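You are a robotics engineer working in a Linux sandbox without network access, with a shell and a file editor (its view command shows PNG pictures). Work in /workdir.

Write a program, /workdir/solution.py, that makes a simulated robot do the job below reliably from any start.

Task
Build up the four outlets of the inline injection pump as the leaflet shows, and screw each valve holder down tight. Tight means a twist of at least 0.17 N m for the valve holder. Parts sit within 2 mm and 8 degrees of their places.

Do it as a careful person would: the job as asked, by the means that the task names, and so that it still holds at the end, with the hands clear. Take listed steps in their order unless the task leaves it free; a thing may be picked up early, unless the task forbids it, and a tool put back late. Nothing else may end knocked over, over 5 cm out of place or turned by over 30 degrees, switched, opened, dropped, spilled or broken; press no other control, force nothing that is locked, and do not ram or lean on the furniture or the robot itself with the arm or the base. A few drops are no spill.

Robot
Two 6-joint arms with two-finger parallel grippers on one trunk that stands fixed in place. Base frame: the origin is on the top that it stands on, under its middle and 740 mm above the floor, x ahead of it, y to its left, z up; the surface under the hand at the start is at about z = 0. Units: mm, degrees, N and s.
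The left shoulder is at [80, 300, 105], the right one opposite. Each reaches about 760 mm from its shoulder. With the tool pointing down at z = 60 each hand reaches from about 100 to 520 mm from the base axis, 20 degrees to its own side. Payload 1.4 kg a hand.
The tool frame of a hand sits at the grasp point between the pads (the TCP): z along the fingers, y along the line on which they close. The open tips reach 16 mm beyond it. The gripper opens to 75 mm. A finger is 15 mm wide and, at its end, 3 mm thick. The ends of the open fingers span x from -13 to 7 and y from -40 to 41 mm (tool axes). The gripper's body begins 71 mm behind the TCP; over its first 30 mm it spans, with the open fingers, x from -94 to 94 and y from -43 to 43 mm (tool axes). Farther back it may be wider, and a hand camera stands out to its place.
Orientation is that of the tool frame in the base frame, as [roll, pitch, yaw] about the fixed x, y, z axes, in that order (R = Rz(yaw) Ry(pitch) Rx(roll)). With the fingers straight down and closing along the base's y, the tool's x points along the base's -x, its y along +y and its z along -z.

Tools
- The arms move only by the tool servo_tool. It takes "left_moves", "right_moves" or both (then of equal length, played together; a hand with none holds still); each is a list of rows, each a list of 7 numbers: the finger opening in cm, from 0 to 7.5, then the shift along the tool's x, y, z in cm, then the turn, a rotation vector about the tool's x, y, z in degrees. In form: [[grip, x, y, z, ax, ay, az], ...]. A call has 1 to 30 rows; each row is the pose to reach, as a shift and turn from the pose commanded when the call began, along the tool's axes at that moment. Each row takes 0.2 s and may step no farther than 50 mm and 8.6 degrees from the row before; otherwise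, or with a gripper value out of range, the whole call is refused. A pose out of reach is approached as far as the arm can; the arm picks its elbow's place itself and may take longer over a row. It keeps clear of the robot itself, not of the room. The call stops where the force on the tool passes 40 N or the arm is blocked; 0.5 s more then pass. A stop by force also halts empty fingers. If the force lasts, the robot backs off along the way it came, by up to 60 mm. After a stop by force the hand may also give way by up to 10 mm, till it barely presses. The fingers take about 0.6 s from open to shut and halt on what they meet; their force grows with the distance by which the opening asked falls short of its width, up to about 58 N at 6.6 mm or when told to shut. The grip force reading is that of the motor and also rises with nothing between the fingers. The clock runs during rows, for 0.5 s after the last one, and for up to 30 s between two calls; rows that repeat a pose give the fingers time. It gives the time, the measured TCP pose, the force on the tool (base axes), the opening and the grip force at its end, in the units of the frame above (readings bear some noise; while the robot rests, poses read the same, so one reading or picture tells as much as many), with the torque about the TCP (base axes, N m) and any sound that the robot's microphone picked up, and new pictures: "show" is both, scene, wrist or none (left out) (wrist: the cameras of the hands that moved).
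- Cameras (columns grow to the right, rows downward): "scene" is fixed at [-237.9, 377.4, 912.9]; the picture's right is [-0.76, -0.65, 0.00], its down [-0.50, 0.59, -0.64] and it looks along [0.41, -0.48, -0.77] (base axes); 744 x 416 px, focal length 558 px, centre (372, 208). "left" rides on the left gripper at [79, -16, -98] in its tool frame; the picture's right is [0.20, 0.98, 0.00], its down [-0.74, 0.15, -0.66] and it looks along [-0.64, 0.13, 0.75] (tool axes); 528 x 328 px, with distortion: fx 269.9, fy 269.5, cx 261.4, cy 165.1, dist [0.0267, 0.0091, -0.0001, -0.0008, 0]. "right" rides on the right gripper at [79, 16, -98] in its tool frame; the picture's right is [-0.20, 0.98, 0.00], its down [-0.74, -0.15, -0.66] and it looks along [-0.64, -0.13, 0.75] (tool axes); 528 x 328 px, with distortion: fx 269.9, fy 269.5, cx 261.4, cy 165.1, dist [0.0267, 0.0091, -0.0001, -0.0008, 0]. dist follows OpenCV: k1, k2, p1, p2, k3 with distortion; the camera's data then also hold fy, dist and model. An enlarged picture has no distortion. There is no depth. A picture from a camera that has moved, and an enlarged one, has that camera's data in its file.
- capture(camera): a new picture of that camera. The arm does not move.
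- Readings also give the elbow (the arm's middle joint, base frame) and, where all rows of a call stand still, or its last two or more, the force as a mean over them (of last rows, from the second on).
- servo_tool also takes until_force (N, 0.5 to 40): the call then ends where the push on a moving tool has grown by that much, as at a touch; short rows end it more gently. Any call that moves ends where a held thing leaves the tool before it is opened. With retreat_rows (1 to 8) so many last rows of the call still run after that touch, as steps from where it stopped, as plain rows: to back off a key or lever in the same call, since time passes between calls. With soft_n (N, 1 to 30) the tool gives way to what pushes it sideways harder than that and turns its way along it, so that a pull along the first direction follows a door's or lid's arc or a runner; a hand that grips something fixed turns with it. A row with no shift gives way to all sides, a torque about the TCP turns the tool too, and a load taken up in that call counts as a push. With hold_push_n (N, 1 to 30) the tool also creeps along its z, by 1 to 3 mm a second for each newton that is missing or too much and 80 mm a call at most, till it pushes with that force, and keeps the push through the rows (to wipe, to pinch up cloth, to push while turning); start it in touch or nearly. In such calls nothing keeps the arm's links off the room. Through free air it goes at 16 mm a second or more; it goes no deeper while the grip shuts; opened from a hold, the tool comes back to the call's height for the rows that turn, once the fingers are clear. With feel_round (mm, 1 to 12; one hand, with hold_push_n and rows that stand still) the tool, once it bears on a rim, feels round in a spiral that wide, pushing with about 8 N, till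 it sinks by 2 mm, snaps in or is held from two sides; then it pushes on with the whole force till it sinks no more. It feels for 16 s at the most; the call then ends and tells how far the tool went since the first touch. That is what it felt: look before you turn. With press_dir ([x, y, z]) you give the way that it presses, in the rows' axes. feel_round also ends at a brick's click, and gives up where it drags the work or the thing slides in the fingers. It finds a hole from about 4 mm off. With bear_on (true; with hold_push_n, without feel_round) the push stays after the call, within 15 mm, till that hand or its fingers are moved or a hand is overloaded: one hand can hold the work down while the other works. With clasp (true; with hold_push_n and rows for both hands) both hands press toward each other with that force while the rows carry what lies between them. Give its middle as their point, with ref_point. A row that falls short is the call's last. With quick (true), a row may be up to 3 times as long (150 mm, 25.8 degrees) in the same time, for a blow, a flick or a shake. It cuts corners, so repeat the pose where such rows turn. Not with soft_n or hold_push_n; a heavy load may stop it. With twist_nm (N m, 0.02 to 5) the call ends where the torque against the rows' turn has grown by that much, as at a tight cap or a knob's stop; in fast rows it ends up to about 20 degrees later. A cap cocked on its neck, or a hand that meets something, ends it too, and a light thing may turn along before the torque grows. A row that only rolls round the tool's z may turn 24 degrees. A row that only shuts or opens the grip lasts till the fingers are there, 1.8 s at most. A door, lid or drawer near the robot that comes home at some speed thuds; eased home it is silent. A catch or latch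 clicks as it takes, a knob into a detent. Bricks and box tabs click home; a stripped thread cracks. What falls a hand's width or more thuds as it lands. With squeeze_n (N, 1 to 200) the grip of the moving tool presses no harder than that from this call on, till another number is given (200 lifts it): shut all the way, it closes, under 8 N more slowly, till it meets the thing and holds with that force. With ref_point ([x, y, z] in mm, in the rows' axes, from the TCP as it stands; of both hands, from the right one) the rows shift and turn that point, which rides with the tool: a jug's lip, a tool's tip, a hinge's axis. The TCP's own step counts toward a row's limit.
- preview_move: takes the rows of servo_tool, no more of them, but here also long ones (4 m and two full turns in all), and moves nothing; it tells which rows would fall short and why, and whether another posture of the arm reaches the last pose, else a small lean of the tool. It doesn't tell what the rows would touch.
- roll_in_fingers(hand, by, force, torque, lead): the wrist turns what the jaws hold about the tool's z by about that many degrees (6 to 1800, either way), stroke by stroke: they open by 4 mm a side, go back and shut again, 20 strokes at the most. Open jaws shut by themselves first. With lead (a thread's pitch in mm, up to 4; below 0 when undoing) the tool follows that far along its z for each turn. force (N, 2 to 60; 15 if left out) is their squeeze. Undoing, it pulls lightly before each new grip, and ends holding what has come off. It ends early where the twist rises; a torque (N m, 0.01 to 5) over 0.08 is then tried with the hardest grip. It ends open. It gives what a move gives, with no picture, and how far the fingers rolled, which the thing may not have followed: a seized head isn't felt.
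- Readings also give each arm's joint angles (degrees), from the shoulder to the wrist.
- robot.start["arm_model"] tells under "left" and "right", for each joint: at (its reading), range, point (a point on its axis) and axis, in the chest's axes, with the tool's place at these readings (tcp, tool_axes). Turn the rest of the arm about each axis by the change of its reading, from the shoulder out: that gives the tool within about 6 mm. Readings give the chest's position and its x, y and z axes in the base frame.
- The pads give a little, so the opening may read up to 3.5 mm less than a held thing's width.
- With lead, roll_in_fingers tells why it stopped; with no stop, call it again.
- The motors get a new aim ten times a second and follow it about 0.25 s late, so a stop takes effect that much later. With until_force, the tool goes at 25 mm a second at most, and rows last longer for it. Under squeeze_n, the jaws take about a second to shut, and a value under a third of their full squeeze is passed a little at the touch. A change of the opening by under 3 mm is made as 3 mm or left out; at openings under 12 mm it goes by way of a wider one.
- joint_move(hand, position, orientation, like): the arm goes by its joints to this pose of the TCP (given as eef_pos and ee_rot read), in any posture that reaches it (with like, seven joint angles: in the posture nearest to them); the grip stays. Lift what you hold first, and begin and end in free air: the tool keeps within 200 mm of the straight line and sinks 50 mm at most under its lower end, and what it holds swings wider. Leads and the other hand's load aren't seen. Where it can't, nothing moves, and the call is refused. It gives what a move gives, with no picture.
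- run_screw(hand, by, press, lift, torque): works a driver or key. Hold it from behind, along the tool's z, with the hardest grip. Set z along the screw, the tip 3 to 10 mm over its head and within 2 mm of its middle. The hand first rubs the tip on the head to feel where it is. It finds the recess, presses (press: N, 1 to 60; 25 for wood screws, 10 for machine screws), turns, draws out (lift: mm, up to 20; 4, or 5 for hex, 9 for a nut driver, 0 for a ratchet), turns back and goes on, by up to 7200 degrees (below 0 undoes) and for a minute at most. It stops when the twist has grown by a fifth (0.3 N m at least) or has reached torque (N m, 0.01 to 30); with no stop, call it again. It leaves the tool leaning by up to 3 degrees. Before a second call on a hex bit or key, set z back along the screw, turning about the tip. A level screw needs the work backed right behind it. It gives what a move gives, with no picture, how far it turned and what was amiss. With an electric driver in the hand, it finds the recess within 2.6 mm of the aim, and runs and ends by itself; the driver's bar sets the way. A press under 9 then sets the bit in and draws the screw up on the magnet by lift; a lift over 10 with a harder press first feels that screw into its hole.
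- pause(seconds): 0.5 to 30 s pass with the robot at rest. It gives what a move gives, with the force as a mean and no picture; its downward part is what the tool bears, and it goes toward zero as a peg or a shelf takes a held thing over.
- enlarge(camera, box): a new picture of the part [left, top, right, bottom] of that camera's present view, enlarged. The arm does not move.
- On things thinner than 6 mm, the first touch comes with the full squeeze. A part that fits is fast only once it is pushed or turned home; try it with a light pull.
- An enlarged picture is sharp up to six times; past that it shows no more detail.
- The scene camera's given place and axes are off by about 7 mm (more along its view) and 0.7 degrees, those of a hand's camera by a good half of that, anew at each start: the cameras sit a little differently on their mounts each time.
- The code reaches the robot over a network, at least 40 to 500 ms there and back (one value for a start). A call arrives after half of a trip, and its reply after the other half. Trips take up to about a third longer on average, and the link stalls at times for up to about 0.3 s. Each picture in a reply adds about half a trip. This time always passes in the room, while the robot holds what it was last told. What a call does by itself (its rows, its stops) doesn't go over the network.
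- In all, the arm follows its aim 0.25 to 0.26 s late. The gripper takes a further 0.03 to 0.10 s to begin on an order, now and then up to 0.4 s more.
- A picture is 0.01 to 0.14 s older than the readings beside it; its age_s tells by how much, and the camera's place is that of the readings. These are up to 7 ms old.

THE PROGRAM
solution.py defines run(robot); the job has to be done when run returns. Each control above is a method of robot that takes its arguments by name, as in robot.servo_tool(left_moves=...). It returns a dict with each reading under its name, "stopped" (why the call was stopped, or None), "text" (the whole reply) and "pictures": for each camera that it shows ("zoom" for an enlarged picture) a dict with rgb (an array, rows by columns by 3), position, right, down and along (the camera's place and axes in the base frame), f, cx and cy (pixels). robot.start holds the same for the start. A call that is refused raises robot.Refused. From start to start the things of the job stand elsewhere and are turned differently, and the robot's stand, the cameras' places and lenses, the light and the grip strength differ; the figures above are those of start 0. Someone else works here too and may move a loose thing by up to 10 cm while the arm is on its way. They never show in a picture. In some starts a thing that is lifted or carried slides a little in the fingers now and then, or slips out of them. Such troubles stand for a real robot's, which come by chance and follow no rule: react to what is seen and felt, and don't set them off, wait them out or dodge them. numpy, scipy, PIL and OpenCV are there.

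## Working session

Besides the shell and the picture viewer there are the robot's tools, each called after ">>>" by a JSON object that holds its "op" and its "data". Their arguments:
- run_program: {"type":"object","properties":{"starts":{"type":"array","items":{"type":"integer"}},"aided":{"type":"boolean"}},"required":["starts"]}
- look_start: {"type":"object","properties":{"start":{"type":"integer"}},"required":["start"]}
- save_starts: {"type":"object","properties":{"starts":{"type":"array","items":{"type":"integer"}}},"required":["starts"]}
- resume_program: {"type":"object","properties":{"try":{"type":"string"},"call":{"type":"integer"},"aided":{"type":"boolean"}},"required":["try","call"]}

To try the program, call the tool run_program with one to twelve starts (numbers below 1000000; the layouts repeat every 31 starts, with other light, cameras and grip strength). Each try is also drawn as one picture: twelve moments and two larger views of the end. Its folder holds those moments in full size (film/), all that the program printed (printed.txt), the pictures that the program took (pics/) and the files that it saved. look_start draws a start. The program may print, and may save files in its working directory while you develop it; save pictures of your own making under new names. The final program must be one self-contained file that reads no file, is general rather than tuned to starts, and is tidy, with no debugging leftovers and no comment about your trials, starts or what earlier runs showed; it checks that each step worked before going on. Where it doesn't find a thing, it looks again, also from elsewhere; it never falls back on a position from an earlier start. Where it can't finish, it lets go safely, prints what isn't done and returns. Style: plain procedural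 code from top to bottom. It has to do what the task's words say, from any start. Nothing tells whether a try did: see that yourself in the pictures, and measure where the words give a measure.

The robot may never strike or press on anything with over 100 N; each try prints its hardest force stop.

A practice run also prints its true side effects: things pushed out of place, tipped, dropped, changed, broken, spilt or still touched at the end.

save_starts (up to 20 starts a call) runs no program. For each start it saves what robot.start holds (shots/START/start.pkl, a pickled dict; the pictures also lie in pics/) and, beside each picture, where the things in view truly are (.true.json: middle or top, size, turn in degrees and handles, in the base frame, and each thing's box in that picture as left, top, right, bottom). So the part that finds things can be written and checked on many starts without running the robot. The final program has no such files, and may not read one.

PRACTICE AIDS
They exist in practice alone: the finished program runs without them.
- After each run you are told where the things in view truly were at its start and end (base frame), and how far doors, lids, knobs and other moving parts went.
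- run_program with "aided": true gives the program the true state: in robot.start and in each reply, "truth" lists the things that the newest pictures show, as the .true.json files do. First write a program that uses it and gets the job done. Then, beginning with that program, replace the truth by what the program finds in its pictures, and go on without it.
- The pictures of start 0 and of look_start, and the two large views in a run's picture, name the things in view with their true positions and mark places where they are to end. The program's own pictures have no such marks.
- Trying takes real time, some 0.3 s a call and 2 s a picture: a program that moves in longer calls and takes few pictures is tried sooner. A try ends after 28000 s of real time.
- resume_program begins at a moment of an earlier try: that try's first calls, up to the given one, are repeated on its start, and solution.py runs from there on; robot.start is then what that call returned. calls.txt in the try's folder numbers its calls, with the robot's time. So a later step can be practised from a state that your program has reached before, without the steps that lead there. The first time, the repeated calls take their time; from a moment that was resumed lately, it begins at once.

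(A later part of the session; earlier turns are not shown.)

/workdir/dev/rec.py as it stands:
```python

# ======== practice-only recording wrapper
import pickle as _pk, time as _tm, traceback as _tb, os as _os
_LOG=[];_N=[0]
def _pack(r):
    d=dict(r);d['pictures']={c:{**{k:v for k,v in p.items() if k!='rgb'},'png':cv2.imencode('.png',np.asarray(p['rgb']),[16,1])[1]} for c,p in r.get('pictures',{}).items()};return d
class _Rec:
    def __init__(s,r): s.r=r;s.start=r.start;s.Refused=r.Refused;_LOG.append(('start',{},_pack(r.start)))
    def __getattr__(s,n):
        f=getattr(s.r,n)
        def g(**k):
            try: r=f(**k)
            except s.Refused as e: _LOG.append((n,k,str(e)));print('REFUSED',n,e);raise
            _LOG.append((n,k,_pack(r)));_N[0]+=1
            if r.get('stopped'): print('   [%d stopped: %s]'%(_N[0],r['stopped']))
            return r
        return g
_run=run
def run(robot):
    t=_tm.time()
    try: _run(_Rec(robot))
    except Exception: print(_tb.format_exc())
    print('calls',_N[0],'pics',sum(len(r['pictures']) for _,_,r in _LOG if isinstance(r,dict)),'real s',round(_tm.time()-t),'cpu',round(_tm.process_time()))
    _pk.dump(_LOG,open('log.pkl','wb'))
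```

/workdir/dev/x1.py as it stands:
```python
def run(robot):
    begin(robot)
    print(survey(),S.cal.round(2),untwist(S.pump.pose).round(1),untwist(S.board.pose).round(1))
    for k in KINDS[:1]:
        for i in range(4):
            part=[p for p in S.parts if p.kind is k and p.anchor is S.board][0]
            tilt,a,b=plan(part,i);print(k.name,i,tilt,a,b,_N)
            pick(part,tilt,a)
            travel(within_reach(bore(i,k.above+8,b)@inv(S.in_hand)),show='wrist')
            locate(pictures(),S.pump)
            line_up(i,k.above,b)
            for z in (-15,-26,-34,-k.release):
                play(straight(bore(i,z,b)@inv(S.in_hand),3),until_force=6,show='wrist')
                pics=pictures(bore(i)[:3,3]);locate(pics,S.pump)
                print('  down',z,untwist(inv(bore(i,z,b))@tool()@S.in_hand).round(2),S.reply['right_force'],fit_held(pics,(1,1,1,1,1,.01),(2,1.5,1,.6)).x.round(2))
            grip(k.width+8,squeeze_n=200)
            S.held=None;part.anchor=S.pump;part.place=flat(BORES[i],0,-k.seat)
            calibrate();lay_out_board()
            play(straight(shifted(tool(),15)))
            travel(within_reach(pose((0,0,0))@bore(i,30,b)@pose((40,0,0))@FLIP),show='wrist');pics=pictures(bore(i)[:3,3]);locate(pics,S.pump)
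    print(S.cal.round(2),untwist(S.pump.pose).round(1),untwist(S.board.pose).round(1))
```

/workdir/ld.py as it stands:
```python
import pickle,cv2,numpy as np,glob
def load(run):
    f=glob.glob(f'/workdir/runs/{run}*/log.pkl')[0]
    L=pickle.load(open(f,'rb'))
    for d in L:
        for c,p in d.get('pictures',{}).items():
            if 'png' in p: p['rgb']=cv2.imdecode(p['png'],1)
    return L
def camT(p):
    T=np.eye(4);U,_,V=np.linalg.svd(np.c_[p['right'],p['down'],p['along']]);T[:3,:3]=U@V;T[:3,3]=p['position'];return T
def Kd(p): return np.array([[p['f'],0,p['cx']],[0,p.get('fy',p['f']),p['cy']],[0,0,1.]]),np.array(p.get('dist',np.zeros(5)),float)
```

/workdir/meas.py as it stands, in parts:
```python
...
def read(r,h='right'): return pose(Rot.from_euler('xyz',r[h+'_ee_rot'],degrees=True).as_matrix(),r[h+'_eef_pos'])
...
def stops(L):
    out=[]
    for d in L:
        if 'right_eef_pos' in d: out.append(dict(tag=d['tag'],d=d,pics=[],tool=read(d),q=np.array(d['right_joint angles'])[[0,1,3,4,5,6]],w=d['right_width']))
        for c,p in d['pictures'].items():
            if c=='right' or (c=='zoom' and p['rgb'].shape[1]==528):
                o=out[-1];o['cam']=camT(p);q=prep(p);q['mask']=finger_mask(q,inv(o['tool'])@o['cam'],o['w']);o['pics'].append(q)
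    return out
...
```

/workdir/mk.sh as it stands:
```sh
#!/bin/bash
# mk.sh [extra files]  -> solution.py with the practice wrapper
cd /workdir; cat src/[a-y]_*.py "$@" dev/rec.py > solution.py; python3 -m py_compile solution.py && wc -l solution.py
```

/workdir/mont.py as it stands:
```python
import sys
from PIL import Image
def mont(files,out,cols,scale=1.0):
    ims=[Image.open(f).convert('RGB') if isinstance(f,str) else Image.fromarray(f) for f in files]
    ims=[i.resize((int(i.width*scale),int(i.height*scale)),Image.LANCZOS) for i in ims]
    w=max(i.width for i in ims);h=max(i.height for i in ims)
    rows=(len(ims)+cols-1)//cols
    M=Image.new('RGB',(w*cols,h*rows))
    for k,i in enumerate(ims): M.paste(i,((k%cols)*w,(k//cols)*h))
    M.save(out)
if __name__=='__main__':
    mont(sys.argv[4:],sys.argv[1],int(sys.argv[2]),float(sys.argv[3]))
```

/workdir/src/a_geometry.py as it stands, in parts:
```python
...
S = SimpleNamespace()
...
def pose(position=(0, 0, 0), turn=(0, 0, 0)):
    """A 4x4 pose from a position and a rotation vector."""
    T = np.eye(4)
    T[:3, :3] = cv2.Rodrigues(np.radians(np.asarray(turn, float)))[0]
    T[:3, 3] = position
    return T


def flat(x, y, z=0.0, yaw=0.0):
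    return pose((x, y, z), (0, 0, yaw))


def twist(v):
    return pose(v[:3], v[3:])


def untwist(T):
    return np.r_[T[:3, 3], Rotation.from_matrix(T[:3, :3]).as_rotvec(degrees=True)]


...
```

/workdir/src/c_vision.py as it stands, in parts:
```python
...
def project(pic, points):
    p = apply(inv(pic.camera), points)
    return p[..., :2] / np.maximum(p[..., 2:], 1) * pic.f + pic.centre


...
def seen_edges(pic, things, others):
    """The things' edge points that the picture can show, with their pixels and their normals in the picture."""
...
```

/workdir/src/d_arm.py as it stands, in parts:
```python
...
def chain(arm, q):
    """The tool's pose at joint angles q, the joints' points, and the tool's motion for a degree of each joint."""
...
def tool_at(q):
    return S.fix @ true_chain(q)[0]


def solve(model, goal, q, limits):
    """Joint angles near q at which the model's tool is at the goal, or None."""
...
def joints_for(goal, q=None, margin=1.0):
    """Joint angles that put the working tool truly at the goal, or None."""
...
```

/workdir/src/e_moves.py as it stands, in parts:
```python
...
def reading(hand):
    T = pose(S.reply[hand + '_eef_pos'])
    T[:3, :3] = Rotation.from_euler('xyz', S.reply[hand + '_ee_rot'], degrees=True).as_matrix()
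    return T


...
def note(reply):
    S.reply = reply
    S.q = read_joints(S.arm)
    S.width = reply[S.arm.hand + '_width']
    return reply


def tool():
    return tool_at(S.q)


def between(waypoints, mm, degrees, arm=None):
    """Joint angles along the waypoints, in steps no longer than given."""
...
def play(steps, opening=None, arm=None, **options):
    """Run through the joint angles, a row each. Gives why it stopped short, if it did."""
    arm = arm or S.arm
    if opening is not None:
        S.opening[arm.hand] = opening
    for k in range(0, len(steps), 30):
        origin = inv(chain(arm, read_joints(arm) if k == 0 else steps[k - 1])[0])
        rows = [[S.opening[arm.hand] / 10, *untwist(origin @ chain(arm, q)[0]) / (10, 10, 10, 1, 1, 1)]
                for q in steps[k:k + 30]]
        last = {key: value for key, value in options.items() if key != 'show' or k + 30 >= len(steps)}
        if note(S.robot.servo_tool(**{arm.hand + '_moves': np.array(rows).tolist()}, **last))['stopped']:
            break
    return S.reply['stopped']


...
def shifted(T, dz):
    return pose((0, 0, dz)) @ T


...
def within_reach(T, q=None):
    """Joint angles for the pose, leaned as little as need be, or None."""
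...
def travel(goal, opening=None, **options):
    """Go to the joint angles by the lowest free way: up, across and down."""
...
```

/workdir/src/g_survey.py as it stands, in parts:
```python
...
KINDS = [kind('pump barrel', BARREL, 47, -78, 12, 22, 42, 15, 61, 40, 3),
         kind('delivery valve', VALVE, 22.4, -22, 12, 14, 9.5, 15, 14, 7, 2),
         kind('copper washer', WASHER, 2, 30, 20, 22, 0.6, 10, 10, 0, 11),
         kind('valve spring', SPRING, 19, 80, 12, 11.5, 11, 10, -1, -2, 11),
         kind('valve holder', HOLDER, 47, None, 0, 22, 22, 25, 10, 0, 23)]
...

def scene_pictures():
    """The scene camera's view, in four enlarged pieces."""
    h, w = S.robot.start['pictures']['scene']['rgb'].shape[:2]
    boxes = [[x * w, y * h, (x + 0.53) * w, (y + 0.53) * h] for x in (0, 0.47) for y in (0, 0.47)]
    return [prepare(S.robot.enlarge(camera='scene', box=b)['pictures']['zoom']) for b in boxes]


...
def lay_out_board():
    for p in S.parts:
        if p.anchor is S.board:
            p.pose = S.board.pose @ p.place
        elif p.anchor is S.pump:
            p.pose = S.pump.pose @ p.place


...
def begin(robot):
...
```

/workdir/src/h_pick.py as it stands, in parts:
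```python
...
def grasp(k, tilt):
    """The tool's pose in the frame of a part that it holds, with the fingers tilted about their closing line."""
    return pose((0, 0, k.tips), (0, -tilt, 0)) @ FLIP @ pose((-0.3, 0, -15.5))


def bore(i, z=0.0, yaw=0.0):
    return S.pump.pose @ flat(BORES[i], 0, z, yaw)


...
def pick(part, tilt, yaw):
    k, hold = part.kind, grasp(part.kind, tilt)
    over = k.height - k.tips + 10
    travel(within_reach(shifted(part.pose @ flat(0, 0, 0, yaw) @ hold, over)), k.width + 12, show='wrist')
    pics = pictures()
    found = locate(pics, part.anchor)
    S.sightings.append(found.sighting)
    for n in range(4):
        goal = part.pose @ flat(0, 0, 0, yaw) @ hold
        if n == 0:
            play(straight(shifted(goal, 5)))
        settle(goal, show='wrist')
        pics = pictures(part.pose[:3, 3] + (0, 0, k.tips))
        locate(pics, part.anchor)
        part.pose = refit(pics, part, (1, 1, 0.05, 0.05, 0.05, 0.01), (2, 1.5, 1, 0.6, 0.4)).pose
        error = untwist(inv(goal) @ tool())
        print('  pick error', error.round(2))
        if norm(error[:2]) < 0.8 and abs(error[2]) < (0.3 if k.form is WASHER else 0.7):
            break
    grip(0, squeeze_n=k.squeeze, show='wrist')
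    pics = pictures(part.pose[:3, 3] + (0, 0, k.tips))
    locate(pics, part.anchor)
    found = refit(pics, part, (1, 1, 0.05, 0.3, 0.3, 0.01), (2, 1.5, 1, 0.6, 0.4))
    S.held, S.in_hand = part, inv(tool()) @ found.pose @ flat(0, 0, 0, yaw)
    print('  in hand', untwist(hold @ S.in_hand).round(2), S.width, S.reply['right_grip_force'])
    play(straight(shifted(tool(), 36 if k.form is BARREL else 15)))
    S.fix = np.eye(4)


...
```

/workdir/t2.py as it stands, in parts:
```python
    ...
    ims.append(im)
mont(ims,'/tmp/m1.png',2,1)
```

View /workdir/runs/007_start1/film.png

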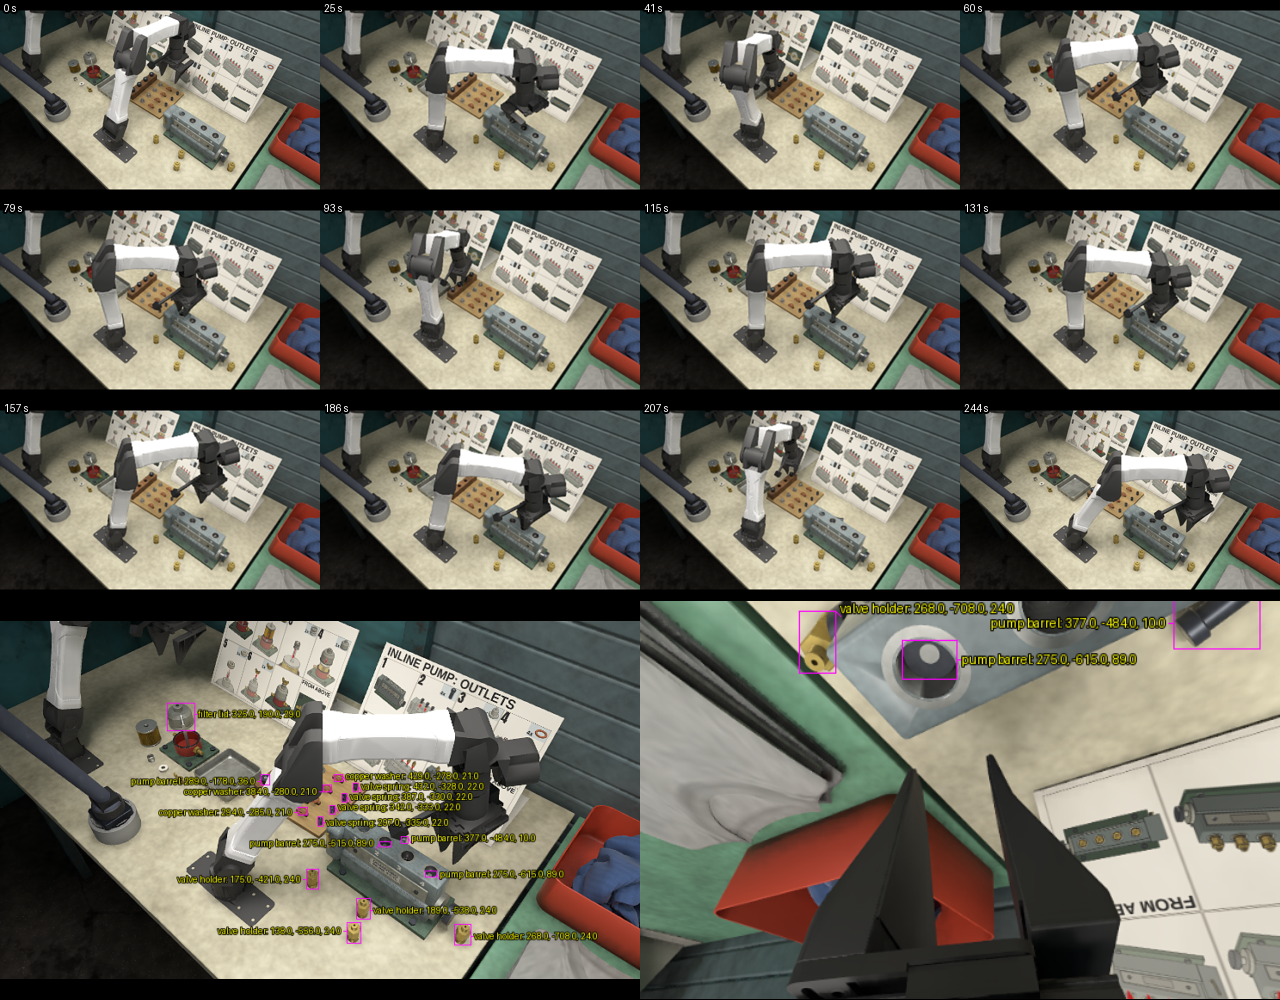

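```bash
cd /workdir && cat > dl.py <<'E'
import pickle,glob,time,sys
exec(''.join(open(f).read() for f in sorted(glob.glob('/workdir/src/[a-y]_*.py'))))
from mont import mont
np.set_printoptions(linewidth=200,suppress=True)
def load(run):
    L=pickle.load(open(glob.glob('/workdir/runs/%s*/log.pkl'%run)[0],'rb'))
    for n,k,r in L:
        if isinstance(r,dict):
            for p in r['pictures'].values(): p['rgb']=cv2.imdecode(p['png'],1)
    return L
def draw(pic,things,others=[],s=2,im=None,col=(255,0,255)):
    if im is None: im=cv2.resize(pic.rgb,None,fx=s,fy=s,interpolation=cv2.INTER_CUBIC)
    p,w=seen_edges(pic,things,others)
    for u in (project(pic,p)+.5)*s-.5: cv2.circle(im,(int(u[0]*16),int(u[1]*16)),12,col,-1,cv2.LINE_AA,4)
    return im
def sheet(L,calls,out='/tmp/m1.png',cols=3,scale=1):
    ims=[]
    for c in calls:
        for p in L[c][2]['pictures'].values():
            im=p['rgb'].copy();cv2.putText(im,str(c),(4,14),0,.5,(255,0,255),2);ims.append(im)
    mont(ims,out,cols,scale)
def track(L,show=None):
    begin(SimpleNamespace(start=L[0][2]));C=reading('right');out=[]
    for i,(n,k,r) in enumerate(L):
        if n!='servo_tool' or isinstance(r,str) or 'right_moves' not in k: continue
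        q0=S.q;note(r);rows=np.array(k['right_moves']);path=[C@twist(x[1:]*(10,10,10,1,1,1)) for x in rows];C=path[-1]
        if r['stopped']: C=reading('right')
        qs=[];q=q0
        for P in path:
            z=solve(lambda a:chain(S.arm,a),P,q,S.arm.limits+[[-20],[20]]);q=q if z is None else z;qs.append(q)
        out.append((i,q0,np.array(qs),S.q))
        if show and i in show: print(i,len(rows),r['clock'],reading('right')[:3,3],'e',(reading('right')[:3,3]-C[:3,3]).round(1),'dq',(S.q-qs[-1]).round(2),'last',(qs[-1]-qs[max(-len(qs),-6)]).round(2),r['right_force'],r['right_width'],r['right_grip_force'],(r['stopped'] or '')[:40])
    return out
E
python3 - <<'E'
from dl import *
L=load('007');track(L,list(range(14,62))+list(range(107,113)))
print(L[111][2]['text'][:600]);print(np.round(L[111][1]['right_moves'][:4],1))
sheet(L,[19,20,21,22,24,26,50,51,52,53,88,89,90,91],cols=4,scale=.9)
E
```

```text
14 16 40.7 [ 282.6 -182.1   82. ] e [-1.2 -0.6 -0.1] dq [-0.14  0.05 -0.03  0.34 -0.32 -0.34] last [15.69 -2.69  7.62 -6.14 -0.19 12.22] [-0.3, 0.8, 0.7] 33.7 0.0 
15 2 42.0 [ 287.  -180.5   72.3] e [-0.5 -0.3 -0.1] dq [-0.1   0.04 -0.01  0.15 -0.16 -0.03] last [-0.06  0.31  0.83 -1.49  0.08  0.29] [0.8, 1.0, 0.6] 33.7 0.0 
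16 7 44.2 [ 286.7 -180.8   68. ] e [-0.1 -0.3  0.6] dq [-0.1   0.09 -0.23  0.33 -0.06  0.03] last [-0.34  0.25  0.93 -1.18  0.    0.01] [0.4, 0.2, 1.2] 33.7 0.1 
18 7 46.8 [ 286.2 -181.1   67.1] e [-0.2 -0.4  0.7] dq [-0.04 -0.02 -0.13  0.24  0.05  0.08] last [-0.34  0.25  0.92 -1.18  0.    0.01] [0.1, 0.2, 1.3] 33.7 0.0 
20 3 49.5 [ 285.9 -180.9   66.9] e [-0.5 -0.2  0.5] dq [ 0.1  -0.05 -0.06  0.21  0.16  0.11] last [0. 0. 0. 0. 0. 0.] [-0.4, 0.5, 0.1] 21.6 11.6 
22 5 51.8 [ 286.4 -180.9  101.7] e [-0.   0.3 -0.8] dq [ 0.15  0.23 -0.03  0.01  0.16  0.16] last [-0.08 -0.96 -5.72  6.68 -0.02 -0.08] [0.4, 0.0, 0.4] 18.9 0.0 
23 16 52.9 [ 287.3 -180.3  105.1] e [0. 0. 0.] dq [ 62.97  -4.83  24.68 -21.21   4.98  29.67] last [-18.76   1.11  -1.61   0.88  -1.42  -8.77] [0.1, -1.3, -1.0] 0.0 27.6 stopped in row 1 (right hand): the held 
24 30 59.8 [ 275.2 -461.2  185.8] e [-0.4 -0.2  1.7] dq [ 0.01  0.15 -0.55  0.51  0.18  0.06] last [-2.76 -0.1   0.53 -0.39 -0.18 -1.14] [-0.7, 0.5, 0.2] 0.0 28.6 
25 2 61.0 [ 275.2 -461.1  185.8] e [-0.4 -0.1  1.7] dq [ 0.03  0.14 -0.53  0.51  0.18  0.08] last [0. 0. 0. 0. 0. 0.] [-0.7, 0.5, -0.5] 0.0 28.2 
27 7 63.6 [ 275.1 -460.8  182.2] e [-0.2  0.2  0.1] dq [ 0.05  0.36 -0.38  0.47  0.04 -0.13] last [-0.36 -0.27  1.44 -1.17 -0.   -0.01] [0.7, -1.2, 0.6] 0.0 27.9 
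29 7 66.2 [ 274.6 -461.2  183.6] e [-0.4  0.3 -0.4] dq [ 0.05  0.07  0.02  0.13  0.05 -0.17] last [-0.36 -0.27  1.44 -1.17 -0.   -0.01] [1.7, -1.8, 0.3] 0.0 28.0 
31 6 68.7 [ 274.5 -461.3  166. ] e [-0.5  0.3 -0.5] dq [ 0.03  0.07  0.04  0.13  0.02 -0.11] last [-0.   -0.46  3.85 -3.22  0.03 -0.  ] [0.6, -1.5, 1.0] 0.0 27.4 
33 4 70.7 [ 274.2 -461.5  155.4] e [-0.6  0.1 -0.3] dq [-0.05  0.1  -0.03  0.18 -0.03 -0.14] last [ 0.03 -0.22  2.07 -1.8   0.07 -0.02] [1.2, 0.3, 0.2] 0.0 28.3 
35 3 72.5 [ 274.1 -461.   147.9] e [-0.4  0.6  0.3] dq [-0.08  0.06 -0.14  0.31 -0.25 -0.18] last [ 0.03 -0.11  1.35 -1.19  0.08 -0.02] [1.2, -0.9, 1.0] 0.0 27.7 
37 3 74.3 [ 274.5 -461.7  141. ] e [-0.   0.1 -0.3] dq [ 0.01  0.15 -0.09  0.14 -0.05 -0.13] last [ 0.05 -0.    0.96 -0.91  0.11 -0.01] [-1.6, 0.0, -0.6] 0.0 27.7 
39 3 78.8 [ 275.4 -462.   141.9] e [ 0.9 -0.2  0.6] dq [ 0.04  0.07 -0.21  0.04 -0.1  -0.17] last [0. 0. 0. 0. 0. 0.] [0.8, 0.1, 0.7] 29.9 0.2 
40 2 79.9 [ 274.6 -461.3  155.4] e [-0.   0.4 -0.9] dq [ 0.02  0.02  0.18 -0.09 -0.09 -0.1 ] last [ 0.02  0.18 -1.89  1.71  0.    0.02] [1.4, -0.2, -0.2] 29.9 0.1 
41 4 81.5 [ 315.5 -468.1  155.4] e [-0.2  1.  -0.7] dq [ 0.06 -0.26  0.47 -0.25 -0.27 -0.48] last [ 2.65  8.02 -8.75  4.61  2.41  2.53] [-1.5, 0.4, -0.7] 29.9 0.0 
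43 13 86.4 [ 333.4 -178.5   81.3] e [-0.4  0.4 -0.4] dq [ 0.04  0.42 -0.38  0.45 -0.21 -0.38] last [14.67 -2.59  7.54 -7.46 -0.27  5.77] [0.3, 0.7, -0.3] 34.1 0.1 
44 2 87.7 [ 331.9 -178.2   71.7] e [ 0.1  0.2 -0.8] dq [ 0.06  0.15  0.   -0.07  0.01 -0.2 ] last [ 0.1  -0.26  1.36 -1.4  -0.02  0.11] [1.7, 0.5, 0.5] 34.1 0.1 
45 7 89.8 [ 330.4 -177.3   68.9] e [-0.7  0.9  1.1] dq [ 0.34 -0.32  0.11 -0.01  0.28  0.23] last [-0.34  0.24  0.9  -1.13  0.    0.01] [-0.1, 0.5, 0.9] 34.1 0.0 
47 7 92.5 [ 330.5 -178.7   66.3] e [-1.1  0.2  0.6] dq [ 0.2  -0.22  0.1   0.12  0.23  0.27] last [-0.34  0.24  0.9  -1.13  0.    0.01] [-0.3, -0.4, 1.1] 34.1 0.0 
49 7 95.3 [ 331.9 -179.7   66.9] e [-0.4 -0.9  0.5] dq [-0.   -0.16  0.06  0.12  0.23 -0.02] last [-0.34  0.24  0.9  -1.13  0.    0.01] [0.3, 0.5, 0.0] 34.1 0.0 
51 7 98.0 [ 330.6 -178.1   67.1] e [-1.  -0.3  0.7] dq [ 0.23 -0.06 -0.09  0.36  0.39  0.14] last [-0.33  0.24  0.9  -1.13  0.    0.01] [0.2, 0.8, 0.1] 34.1 0.1 
53 3 100.8 [ 331.4 -178.5   66.6] e [-0.2 -0.7  0.2] dq [-0.01 -0.19  0.17 -0.08  0.19  0.1 ] last [0. 0. 0. 0. 0. 0.] [0.5, 1.3, 2.3] 21.6 11.3 
55 5 103.1 [ 331.9 -178.7  100.5] e [ 0.2 -0.3 -2. ] dq [ 0.01  0.25  0.18 -0.21  0.19  0.13] last [-0.08 -0.91 -5.62  6.52 -0.02 -0.08] [0.3, 0.5, -1.7] 21.6 11.2 
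56 18 107.9 [ 275.4 -510.8  191.3] e [-1.6 -0.5 -1.9] dq [-0.16 -0.33  0.83 -0.52  0.2  -0.06] last [-16.54   0.56  -1.08   1.11  -1.23  -8.24] [-0.9, 0.7, -1.8] 21.6 11.1 
57 7 110.2 [ 277.6 -508.5  186.3] e [-1.5  0.7  0.4] dq [ 0.01  0.02 -0.1   0.48  0.15 -0.22] last [-0.36 -0.31  1.54 -1.23 -0.   -0.01] [0.1, 0.0, 0.0] 21.6 11.7 
59 7 112.9 [ 275.8 -510.9  182.4] e [-1.8  0.8 -1.6] dq [-0.04 -0.17  0.56 -0.01  0.08 -0.24] last [-0.35 -0.29  1.51 -1.22 -0.   -0.  ] [1.0, -0.3, 0.1] 21.6 11.0 
61 7 115.5 [ 277.  -510.8  185.5] e [-0.6  0.8 -0.7] dq [ 0.03  0.05  0.11  0.19 -0.07 -0.23] last [-0.36 -0.3   1.53 -1.23 -0.   -0.01] [0.5, -0.8, 0.9] 21.6 11.8 
107 3 179.7 [ 277.5 -559.   140.5] e [-0.5  0.7  0.6] dq [-0.02 -0.05 -0.08  0.27 -0.1  -0.13] last [-0.06  0.06  0.97 -0.9  -0.13 -0.02] [0.4, -1.0, 1.0] 0.0 19.0 
109 3 186.2 [ 277.3 -560.   140.3] e [-0.7 -0.3  0.4] dq [-0.04  0.08 -0.19  0.26  0.11 -0.25] last [0. 0. 0. 0. 0. 0.] [-1.3, -0.2, -0.6] 15.2 0.1 
110 2 187.4 [ 278.2 -559.8  143.2] e [  0.2  -0.3 -11.7] dq [-0.05  1.22  1.12 -0.81 -0.12 -0.18] last [ 0.01  0.23 -2.01  1.78  0.    0.01] [-3.7, 2.8, -32.8] 15.2 0.0 
111 8 188.5 [ 279.4 -560.2  144.1] e [0. 0. 0.] dq [-5.2  -7.86 16.03 -6.75 -6.33 -4.41] last [ 2.56  4.39 -4.78  0.63  3.07  2.29] [-0.8, 1.3, -0.9] 15.0 0.1 stopped in row 2 (right hand): the force
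clock: 188.5
left_eef_pos: [398.7, 297.1, 131.5]
left_ee_rot: [-179.7, 0.3, -179.8]
left_force: [0.9, -0.1, -1.0]
left_moment: [0.01, 0.03, 0.0]
left_width: 75.0
left_grip_force: 0.0
left_joint angles: [0.3, 24.8, 0.0, 72.7, 82.2, 89.7, 0.5]
left_elbow: [191.2, 298.8, 345.0]
right_eef_pos: [279.4, -560.2, 144.1]
right_ee_rot: [179.2, 9.3, 160.0]
right_force: [-0.8, 1.3, -0.9]
right_moment: [-0.07, -0.02, 0.0]
right_width: 15.0
right_grip_force: 0.1
right_joint angles: [-48.9, 16.6, 0.0, 80.2, 75.4, 84.8, -28.6]
right_elbow: [123.0, -372.0, 358.1]
right joints allow a turn about the tool's z of
[[ 3.  -0.3  0.  -1.7 -0.   0.   0. ]
 [ 3.  -0.3  0.  -1.7 -0.   0.   0. ]
 [ 3.  -2.2 -0.  -1.4  2.2  1.6 -0.2]
 [ 3.  -4.1  0.  -1.1  4.4  3.  -0.5]]
```

View /tmp/m1.png

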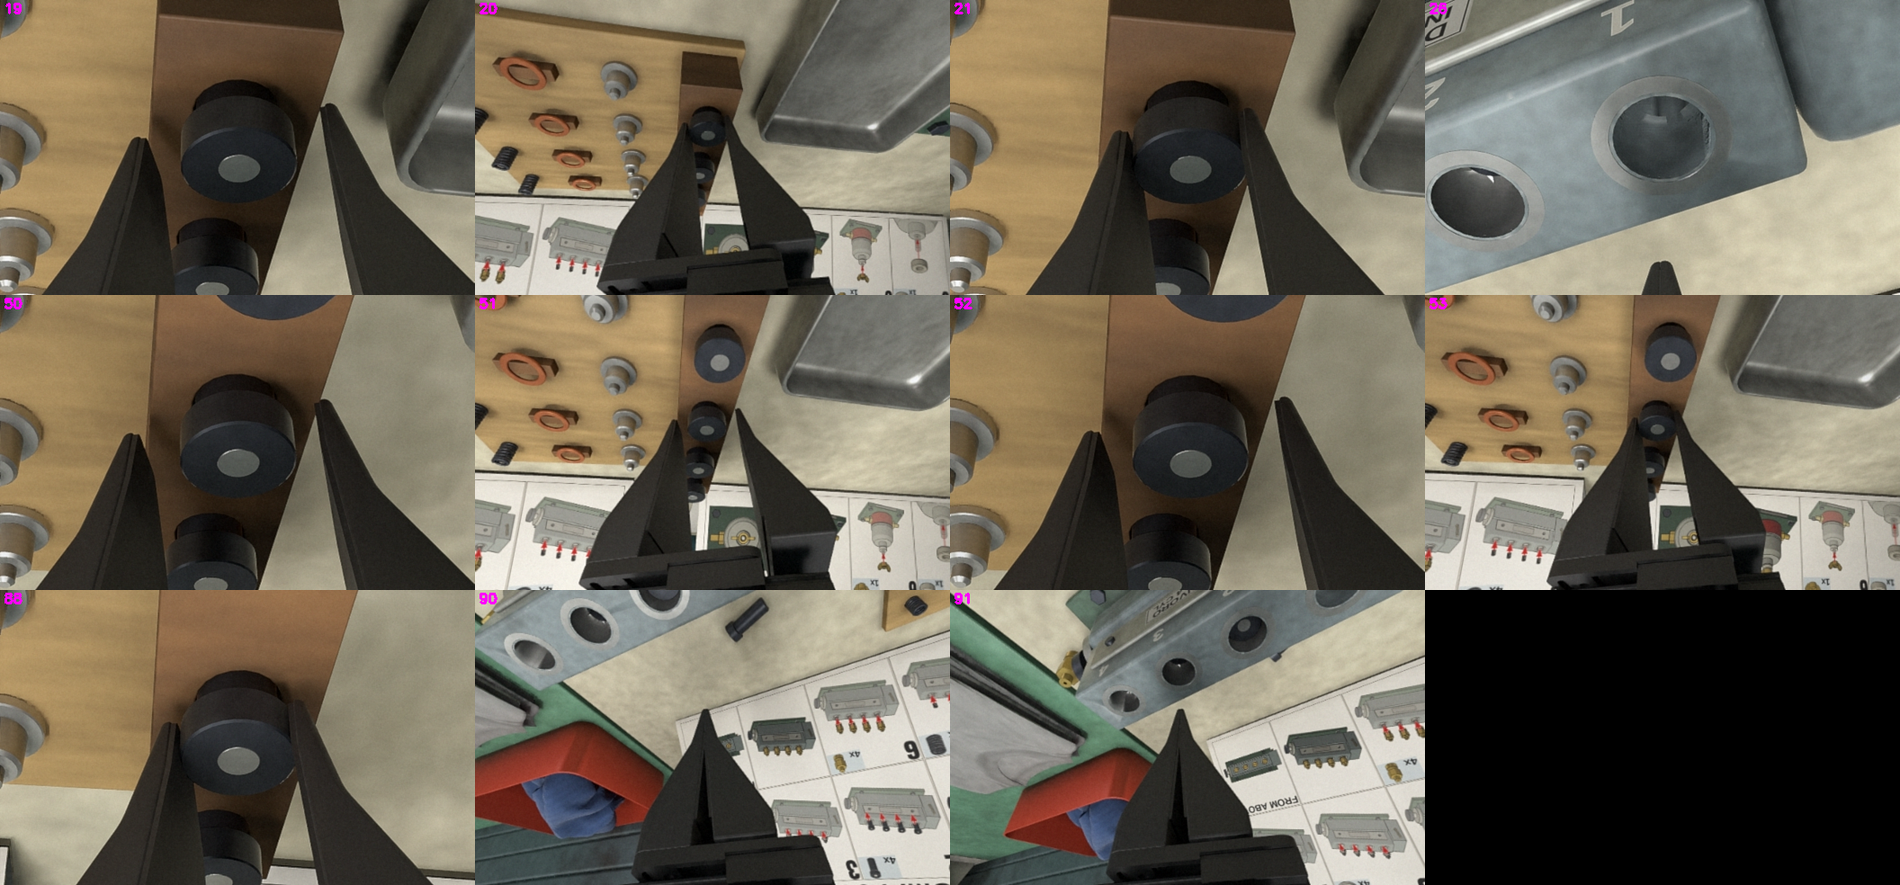

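```bash
cd /workdir && cat > dev/x2.py <<'E'
def run(robot):
    begin(robot)
    S.pump.pose=flat(277,-540,125,-90);S.board.pose=flat(360,-252,0,-87);lay_out_board()
    play(between([S.q, within_reach(pose((-100, 0, 50)) @ tool(), S.q)], 25, 6))
    travel(within_reach(bore(2,8,80)@grasp(KINDS[1],8)))
    q0=S.q.copy();rng=np.random.default_rng(0)
    def back(q,up,side): return joints_for(shifted(tool_at(q),up),q,-5)+np.array([1,0,0,0,1,1])*side
    def s1(q): b=back(q,5,.8);return list(np.linspace(S.q,b,4)[1:])+[b,b]+list(np.linspace(b,q,13)[1:])+[q,q]
    def s2(q): b=back(q,5,.8);return list(np.linspace(S.q,b,4)[1:])+[b,b]+[q+(b-q)*t*t for t in np.linspace(1,0,23)[1:]]+[q,q]
    def s3(q): A=np.array([.7,.5,-.9,1,1,1]);return [q+A*t*(-1)**k for k,t in enumerate(np.linspace(1,0,20))]+[q,q]
    def s4(q): return list(np.linspace(S.q,q,5)[1:])+[q,q]
    def s5(q): A=np.array([.7,.5,-.9,1,1,1]);return [q+A*t*(-1)**(k//2) for k,t in enumerate(np.linspace(1,0,28))]+[q,q]
    def s6(q): A=np.array([.7,-.5,-.7,1,1,1]);return [q+A*t*(-1)**k for k,t in enumerate(np.linspace(1,.1,12))]+[q,q]
    def s7(q): b=q+np.array([1,-1,-1,1.5,1.5,1.5]);return list(np.linspace(S.q,b,4)[1:])+[b,b]+[q+(b-q)*t for t in np.linspace(1,0,16)[1:]]+[q,q]
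    for s in(s1,s2,s3,s4,s5,s6,s7):
        E=[];Q=[]
        for k in range(13):
            G=pose(rng.uniform(-1.5,1.5,3))@tool_at(q0);q=joints_for(G,S.q,-5);play(s(q))
            E.append(tool()[:3,3]-G[:3,3]);Q.append(S.q-q)
        print(s.__name__,np.std(E[1:],0).round(2),np.median(np.abs(E[1:]),0).round(2),np.std(Q[1:],0).round(2))
    a=S.q.copy()
    for k in range(3): note(robot.pause(seconds=2));print((S.q-a).round(2))
E
./mk.sh dev/x2.py
```

```text
997 solution.py
```

>>> {"op": "run_program", "data": {"starts": [1]}}

```text
start 1: the program ran to its end; ended at 450 s after 96 calls; force stops 0; side effects: none; picture: runs/008_start1/film.png
truly, at the start (base frame, mm): pump barrel middle [289.0, -177.0, 36.0], turned -87.0 degrees; delivery valve middle [292.0, -233.0, 23.0], turned -87.0 degrees; copper washer middle [294.0, -285.0, 21.0], turned -87.0 degrees; valve spring middle [297.0, -335.0, 22.0], turned -87.0 degrees; pump barrel middle [334.0, -175.0, 36.0], turned -87.0 degrees; delivery valve middle [337.0, -231.0, 23.0], turned -87.0 degrees; copper washer middle [339.0, -283.0, 21.0], turned -87.0 degrees; valve spring middle [342.0, -333.0, 22.0], turned -87.0 degrees; pump barrel middle [379.0, -173.0, 36.0], turned -87.0 degrees; delivery valve middle [382.0, -229.0, 23.0], turned -87.0 degrees; copper washer middle [384.0, -280.0, 21.0], turned -87.0 degrees; valve spring middle [387.0, -330.0, 22.0], turned -87.0 degrees; pump barrel middle [424.0, -170.0, 36.0], turned -87.0 degrees; delivery valve middle [427.0, -226.0, 23.0], turned -87.0 degrees; copper washer middle [429.0, -278.0, 21.0], turned -87.0 degrees; valve spring middle [432.0, -328.0, 22.0], turned -87.0 degrees
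truly, at the end (base frame, mm): delivery valve middle [292.0, -233.0, 23.0], turned -87.0 degrees; copper washer middle [294.0, -285.0, 21.0], turned -87.0 degrees; valve spring middle [297.0, -335.0, 22.0], turned -87.0 degrees; delivery valve middle [337.0, -231.0, 23.0], turned -87.0 degrees; copper washer middle [339.0, -283.0, 21.0], turned -87.0 degrees; valve spring middle [342.0, -333.0, 22.0], turned -87.0 degrees; pump barrel middle [379.0, -173.0, 36.0], turned -87.0 degrees; delivery valve middle [382.0, -229.0, 23.0], turned -87.0 degrees; copper washer middle [384.0, -280.0, 21.0], turned -87.0 degrees; valve spring middle [387.0, -330.0, 22.0], turned -87.0 degrees; delivery valve middle [427.0, -226.0, 23.0], turned -87.0 degrees; copper washer middle [429.0, -278.0, 21.0], turned -87.0 degrees; valve spring middle [432.0, -328.0, 22.0], turned -87.0 degrees; valve holder middle [175.0, -421.0, 24.0], turned -111.0 degrees; valve holder middle [138.0, -556.0, 24.0], turned -122.0 degrees; valve holder middle [189.0, -538.0, 24.0], turned -95.0 degrees
s1 [0.74 0.69 0.68] [0.55 0.35 0.61] [0.16 0.2  0.37 0.26 0.11 0.17]
s2 [0.68 0.56 0.82] [0.32 0.39 0.81] [0.1  0.24 0.42 0.24 0.13 0.16]
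s3 [0.78 0.51 0.81] [0.7  0.49 0.33] [0.08 0.21 0.3  0.16 0.11 0.14]
s4 [0.63 0.51 0.98] [0.29 0.34 0.71] [0.1  0.19 0.27 0.22 0.14 0.16]
s5 [0.71 0.63 0.54] [0.31 0.46 0.24] [0.11 0.11 0.21 0.09 0.12 0.13]
s6 [0.52 0.75 0.7 ] [0.31 0.3  0.49] [0.13 0.09 0.26 0.18 0.07 0.09]
s7 [0.54 0.48 0.88] [0.33 0.29 0.73] [0.12 0.28 0.32 0.25 0.18 0.19]
[ 0.01 -0.03  0.08 -0.06  0.    0.01]
[-0.04  0.02  0.04  0.   -0.08 -0.04]
[-0.04  0.01  0.07 -0.02 -0.08 -0.04]
calls 96 pics 3 real s 229 cpu 2
```

```bash
cd /workdir && python3 - <<'E'
from dl import *
L=load('008');T=track(L)
E=np.array([q-qs[-1] for i,q0,qs,q in T[2:]])
P=np.array([chain(S.arm,q)[0][:3,3]-chain(S.arm,qs[-1])[0][:3,3] for i,q0,qs,q in T[2:]])
for k in range(7):
    e=E[13*k:13*k+13];p=P[13*k:13*k+13];d=e-e.mean(0)
    print(k+1,'mean',e.mean(0).round(2),'sd',e.std(0).round(2),'ac',((d[1:]*d[:-1]).sum(0)/(d*d).sum(0)).round(1),p.mean(0).round(2),p.std(0).round(2))
print(np.c_[E,P][39:52].round(2));print(np.c_[E,P][13:26].round(2))
print(L[-1][2]['text'])
E
sed -n 1,3p runs/008_start1/calls.txt; python3 -c "import matplotlib" 
```

```text
1 mean [ 0.09  0.03 -0.02  0.24  0.32  0.33] sd [0.1  0.15 0.3  0.21 0.09 0.13] ac [-0.3  0.1  0.2  0.1  0.2  0. ] [-0.83  0.67  0.  ] [0.43 0.44 0.59]
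2 mean [ 0.04 -0.01  0.11  0.16  0.26  0.31] sd [0.07 0.16 0.27 0.15 0.1  0.11] ac [-0.2  0.  -0.2 -0.2  0.2 -0. ] [-1.05  0.7  -0.35] [0.43 0.41 0.53]
3 mean [-0.06  0.01  0.02  0.03  0.03 -0.07] sd [0.06 0.13 0.2  0.11 0.08 0.1 ] ac [ 0.1 -0.1 -0.2  0.  -0.2 -0. ] [-0.47 -0.17 -0.14] [0.47 0.31 0.5 ]
4 mean [-0.02  0.02  0.03  0.02 -0.01  0.06] sd [0.1  0.16 0.19 0.16 0.17 0.17] ac [ 0.5  0.4 -0.   0.   0.6  0.6] [-0.16  0.13 -0.24] [0.5  0.36 0.74]
5 mean [-0.07  0.05 -0.08  0.05 -0.02 -0.05] sd [0.08 0.07 0.12 0.09 0.1  0.11] ac [ 0.1 -0.2 -0.6  0.3  0.3  0.3] [-0.2  -0.32  0.07] [0.38 0.38 0.34]
6 mean [-0.06  0.09 -0.11  0.15 -0.01 -0.05] sd [0.08 0.06 0.17 0.12 0.05 0.09] ac [-0.2  0.2 -0.1 -0.1  0.1  0.5] [-0.35 -0.1  -0.03] [0.33 0.56 0.44]
7 mean [ 0.01 -0.06 -0.15  0.34  0.35  0.33] sd [0.09 0.16 0.19 0.15 0.13 0.12] ac [-0.  -0.5 -0.4 -0.4 -0.  -0.2] [-1.37  0.37  1.08] [0.34 0.31 0.48]
[[ 0.03  0.13  0.02  0.15  0.11  0.11 -0.44  0.43 -0.77]
 [ 0.01 -0.06  0.08 -0.07  0.21  0.11 -0.47 -0.27  0.03]
 [-0.12 -0.26  0.22 -0.1   0.01  0.09 -0.96  0.04  0.5 ]
 [-0.17 -0.31  0.21 -0.03 -0.15 -0.06 -1.03  0.25  0.83]
 [-0.05  0.    0.06 -0.14 -0.22 -0.05  0.5  -0.11 -0.33]
 [-0.15  0.03  0.25 -0.14 -0.34 -0.25 -0.13  0.11 -1.3 ]
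 [-0.12  0.23 -0.12  0.05 -0.2  -0.23  0.13 -0.56 -0.77]
 [ 0.06  0.11 -0.34  0.19  0.06 -0.03  0.46 -0.26  0.87]
 [ 0.17  0.14  0.09  0.09  0.25  0.15 -0.13  0.69 -1.07]
 [ 0.08  0.21  0.02  0.06  0.12  0.26  0.07  0.35 -1.2 ]
 [ 0.02 -0.12  0.29 -0.31  0.01  0.13  0.21 -0.01 -0.6 ]
 [ 0.09  0.12 -0.26  0.26  0.01  0.38  0.38  0.7   0.46]
 [-0.07  0.   -0.06  0.2  -0.02  0.12 -0.68  0.36  0.25]]
[[-0.09 -0.05  0.27  0.    0.2   0.19 -1.48  0.21 -0.83]
 [ 0.04  0.08 -0.09  0.15  0.15  0.32 -0.26  0.29 -0.01]
 [ 0.05 -0.05  0.41  0.01  0.19  0.21 -1.14  1.11 -1.38]
 [ 0.08  0.12  0.09  0.31  0.32  0.23 -1.27  1.01 -0.93]
 [-0.06  0.05  0.06  0.16  0.14  0.3  -1.12  0.39 -0.51]
 [ 0.16  0.21 -0.38  0.39  0.37  0.43 -0.13  0.33  0.53]
 [ 0.03 -0.11  0.33  0.    0.2   0.2  -1.14  0.84 -0.73]
 [-0.    0.14 -0.19  0.41  0.19  0.26 -1.04  0.54  0.1 ]
 [ 0.01  0.28 -0.32  0.39  0.21  0.37 -0.57  0.13 -0.11]
 [ 0.06 -0.31  0.47 -0.02  0.32  0.54 -1.56  1.42 -0.19]
 [ 0.15 -0.14  0.31  0.07  0.51  0.42 -1.39  1.03 -0.38]
 [ 0.07 -0.19  0.17  0.12  0.35  0.15 -1.3   0.65  0.42]
 [ 0.07 -0.11  0.3   0.09  0.29  0.44 -1.28  1.19 -0.57]]
clock: 449.9
left_eef_pos: [398.8, 297.1, 131.5]
left_ee_rot: [-179.7, 0.3, -179.8]
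left_force: [-0.5, -0.2, -0.4]
left_mean force: [-0.15, -0.05, -0.14]
left_moment: [0.02, 0.01, 0.01]
left_width: 75.0
left_grip_force: 0.2
left_joint angles: [0.3, 24.8, 0.0, 72.7, 82.2, 89.7, 0.5]
left_elbow: [191.2, 298.8, 345.0]
right_eef_pos: [272.2, -562.2, 159.0]
right_ee_rot: [-179.8, 7.6, 169.9]
right_force: [-0.3, 0.1, 1.0]
right_mean force: [0.03, -0.09, 0.34]
right_moment: [0.0, 0.05, -0.02]
right_width: 75.0
right_grip_force: 0.0
right_joint angles: [-48.6, 17.1, 0.0, 76.1, 80.6, 85.5, -38.3]
right_elbow: [124.9, -373.2, 356.9]
chest position: [0.0, -0.1, 105.0]
chest axes: [[1.0, 0.0, 0.0], [0.0, 1.0, 0.0], [0.0, 0.0, 1.0]]
1 1.7 s servo_tool
2 5.2 s servo_tool
3 9.7 s servo_toolTraceback (most recent call last):
  File "<string>", line 1, in <module>
    import matplotlib
ModuleNotFoundError: No module named 'matplotlib'
```

```bash
cd /workdir && cat > dev/x2.py <<'E'
def run(robot):
    begin(robot)
    S.pump.pose=flat(277,-540,125,-90);S.board.pose=flat(360,-252,0,-87);lay_out_board()
    play(between([S.q, within_reach(pose((-100, 0, 50)) @ tool(), S.q)], 25, 6))
    travel(within_reach(bore(2,8,80)@grasp(KINDS[1],8)))
    def series(name,rows,n,**k):
        A=reading('right');o=[]
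        for i in range(n):
            r=rows(i) if callable(rows) else rows
            note(robot.servo_tool(right_moves=r,**k));o.append(untwist(inv(A)@reading('right'))[:3])
        print(name);print('\n'.join(' '.join('%5.1f'%v for v in x) for x in np.array(o).T))
    series('zero1',[[7.5,0,0,0,0,0,0]],12)
    series('zero8',[[7.5,0,0,0,0,0,0]]*8,8)
    series('x.2',[[7.5,.02,0,0,0,0,0]],16)
    series('y.2',[[7.5,0,.02,0,0,0,0]],16)
    series('z.3',[[7.5,0,0,.03,0,0,0]],16)
    series('grip',lambda i:[[7.5-(i%2)*.6,0,0,0,0,0,0]],10)
    series('updown',[[7.5,0,0,-.3,0,0,0],[7.5,0,0,0,0,0,0]],12)
E
./mk.sh dev/x2.py
```

```text
993 solution.py
```

>>> {"op": "run_program", "data": {"starts": [1]}}

```text
start 1: the program ran to its end; ended at 104 s after 92 calls; force stops 0; side effects: none; picture: runs/009_start1/film.png
truly, at the start (base frame, mm): pump barrel middle [289.0, -177.0, 36.0], turned -87.0 degrees; delivery valve middle [292.0, -233.0, 23.0], turned -87.0 degrees; copper washer middle [294.0, -285.0, 21.0], turned -87.0 degrees; valve spring middle [297.0, -335.0, 22.0], turned -87.0 degrees; pump barrel middle [334.0, -175.0, 36.0], turned -87.0 degrees; delivery valve middle [337.0, -231.0, 23.0], turned -87.0 degrees; copper washer middle [339.0, -283.0, 21.0], turned -87.0 degrees; valve spring middle [342.0, -333.0, 22.0], turned -87.0 degrees; pump barrel middle [379.0, -173.0, 36.0], turned -87.0 degrees; delivery valve middle [382.0, -229.0, 23.0], turned -87.0 degrees; copper washer middle [384.0, -280.0, 21.0], turned -87.0 degrees; valve spring middle [387.0, -330.0, 22.0], turned -87.0 degrees; pump barrel middle [424.0, -170.0, 36.0], turned -87.0 degrees; delivery valve middle [427.0, -226.0, 23.0], turned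 -87.0 degrees; copper washer middle [429.0, -278.0, 21.0], turned -87.0 degrees; valve spring middle [432.0, -328.0, 22.0], turned -87.0 degrees
truly, at the end (base frame, mm): delivery valve middle [292.0, -233.0, 23.0], turned -87.0 degrees; copper washer middle [294.0, -285.0, 21.0], turned -87.0 degrees; valve spring middle [297.0, -335.0, 22.0], turned -87.0 degrees; pump barrel middle [334.0, -175.0, 36.0], turned -87.0 degrees; delivery valve middle [337.0, -231.0, 23.0], turned -87.0 degrees; copper washer middle [339.0, -283.0, 21.0], turned -87.0 degrees; valve spring middle [342.0, -333.0, 22.0], turned -87.0 degrees; pump barrel middle [379.0, -173.0, 36.0], turned -87.0 degrees; delivery valve middle [382.0, -229.0, 23.0], turned -87.0 degrees; copper washer middle [384.0, -280.0, 21.0], turned -87.0 degrees; valve spring middle [387.0, -330.0, 22.0], turned -87.0 degrees; delivery valve middle [427.0, -226.0, 23.0], turned -87.0 degrees; copper washer middle [429.0, -278.0, 21.0], turned -87.0 degrees; valve spring middle [432.0, -328.0, 22.0], turned -87.0 degrees; valve holder middle [175.0, -421.0, 24.0], turned -111.0 degrees; valve holder middle [138.0, -556.0, 24.0], turned -122.0 degrees
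zero1
  0.0   0.0   0.0   0.0   0.0   0.0   0.0   0.0   0.0   0.0   0.0   0.0
  0.1   0.1   0.1   0.1   0.1   0.1   0.1   0.1   0.1   0.1   0.1   0.1
 -0.0  -0.0  -0.0   0.1   0.1   0.1   0.1   0.2   0.2   0.2   0.2   0.2
zero8
 -0.0  -0.0  -0.0  -0.0  -0.0   0.0   0.0   0.0
 -0.0  -0.1  -0.1  -0.1  -0.1  -0.1  -0.1  -0.1
  0.0   0.1   0.1   0.1   0.1   0.2   0.2   0.2
x.2
  0.0   0.0   0.0   0.1   0.6   0.5   0.5   0.6   1.3   1.4   1.4   1.4   1.4   1.5   1.5   2.6
 -0.0  -0.0   0.0  -0.1   0.1  -0.1   0.0   0.0  -0.4  -0.4  -0.4  -0.4  -0.4  -0.4  -0.4  -0.7
  0.0   0.0   0.8   0.8   1.1   1.3   1.2   1.2   1.8   1.8   1.8   1.8   1.8   1.8   1.8   2.2
y.2
 -0.1  -0.1  -0.3  -0.3  -0.3  -0.3  -0.3  -0.3  -0.4  -0.4  -0.4  -0.3  -0.6  -0.7  -0.6  -0.5
  0.0   0.0   0.9   0.9   0.9   0.9   0.9   0.9   1.5   1.5   1.5   2.3   2.5   2.5   2.8   2.9
 -0.1  -0.1  -0.6  -0.6  -0.6  -0.6  -0.6  -0.6  -0.7  -0.7  -0.7   0.2   0.3   0.2  -0.4  -0.4
z.3
 -0.0  -0.0   0.6   0.1   0.1   0.1   0.1   0.1   0.5   0.8   0.8   0.8   0.8   0.8   0.5   0.6
  0.0   0.0   0.0   0.1   0.1   0.2   0.2   0.2  -0.3   0.4   0.5   0.5   0.1   0.2   0.6   0.7
  0.0   0.0   0.4   0.8   0.8   0.8   0.8   0.8   1.9   2.3   2.3   2.3   2.7   2.7   3.8   3.8
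grip
  0.0  -0.1  -0.1  -0.6  -0.4  -0.4  -0.3  -0.3  -0.3  -0.3
  0.0  -0.3  -0.4   0.1   0.1   0.1  -0.0  -0.0  -0.0  -0.0
  0.0   0.5  -0.1  -0.0  -0.0  -0.0  -0.1  -0.1  -0.1  -0.1
updown
  0.7  -0.3   0.1  -0.3  -0.4  -0.2  -0.1  -0.7   0.1  -0.0  -0.3  -0.6
  0.4  -0.5  -0.1  -0.5  -0.6  -0.5  -0.4  -0.7  -0.5  -0.0  -0.3  -0.6
  0.2  -0.7  -0.4  -0.7   0.4   0.4   0.3  -0.7   0.4  -0.2  -0.2  -0.5
calls 92 pics 3 real s 51 cpu 1
```

```bash
cd /workdir
python3 - <<'E'
from dl import *
import ld
L=load('007');ims=[]
def g(im): return (np.clip(im/255.,0,1)**.6*255).astype('u1')
for c in(58,62,68,72,76): 
    for p in L[c][2]['pictures'].values(): ims.append(g(p['rgb']))
ims.append(g(L[147][2]['pictures'].get('zoom',L[148][2]['pictures'].get('zoom'))['rgb']))
for d in ld.load('004'):
    if 'zoom' in d['pictures']: ims.append(g(d['pictures']['zoom']['rgb']))
print(len(ims));mont(ims[:20],'/tmp/m1.png',4,.92)
E
```

```text
20
```

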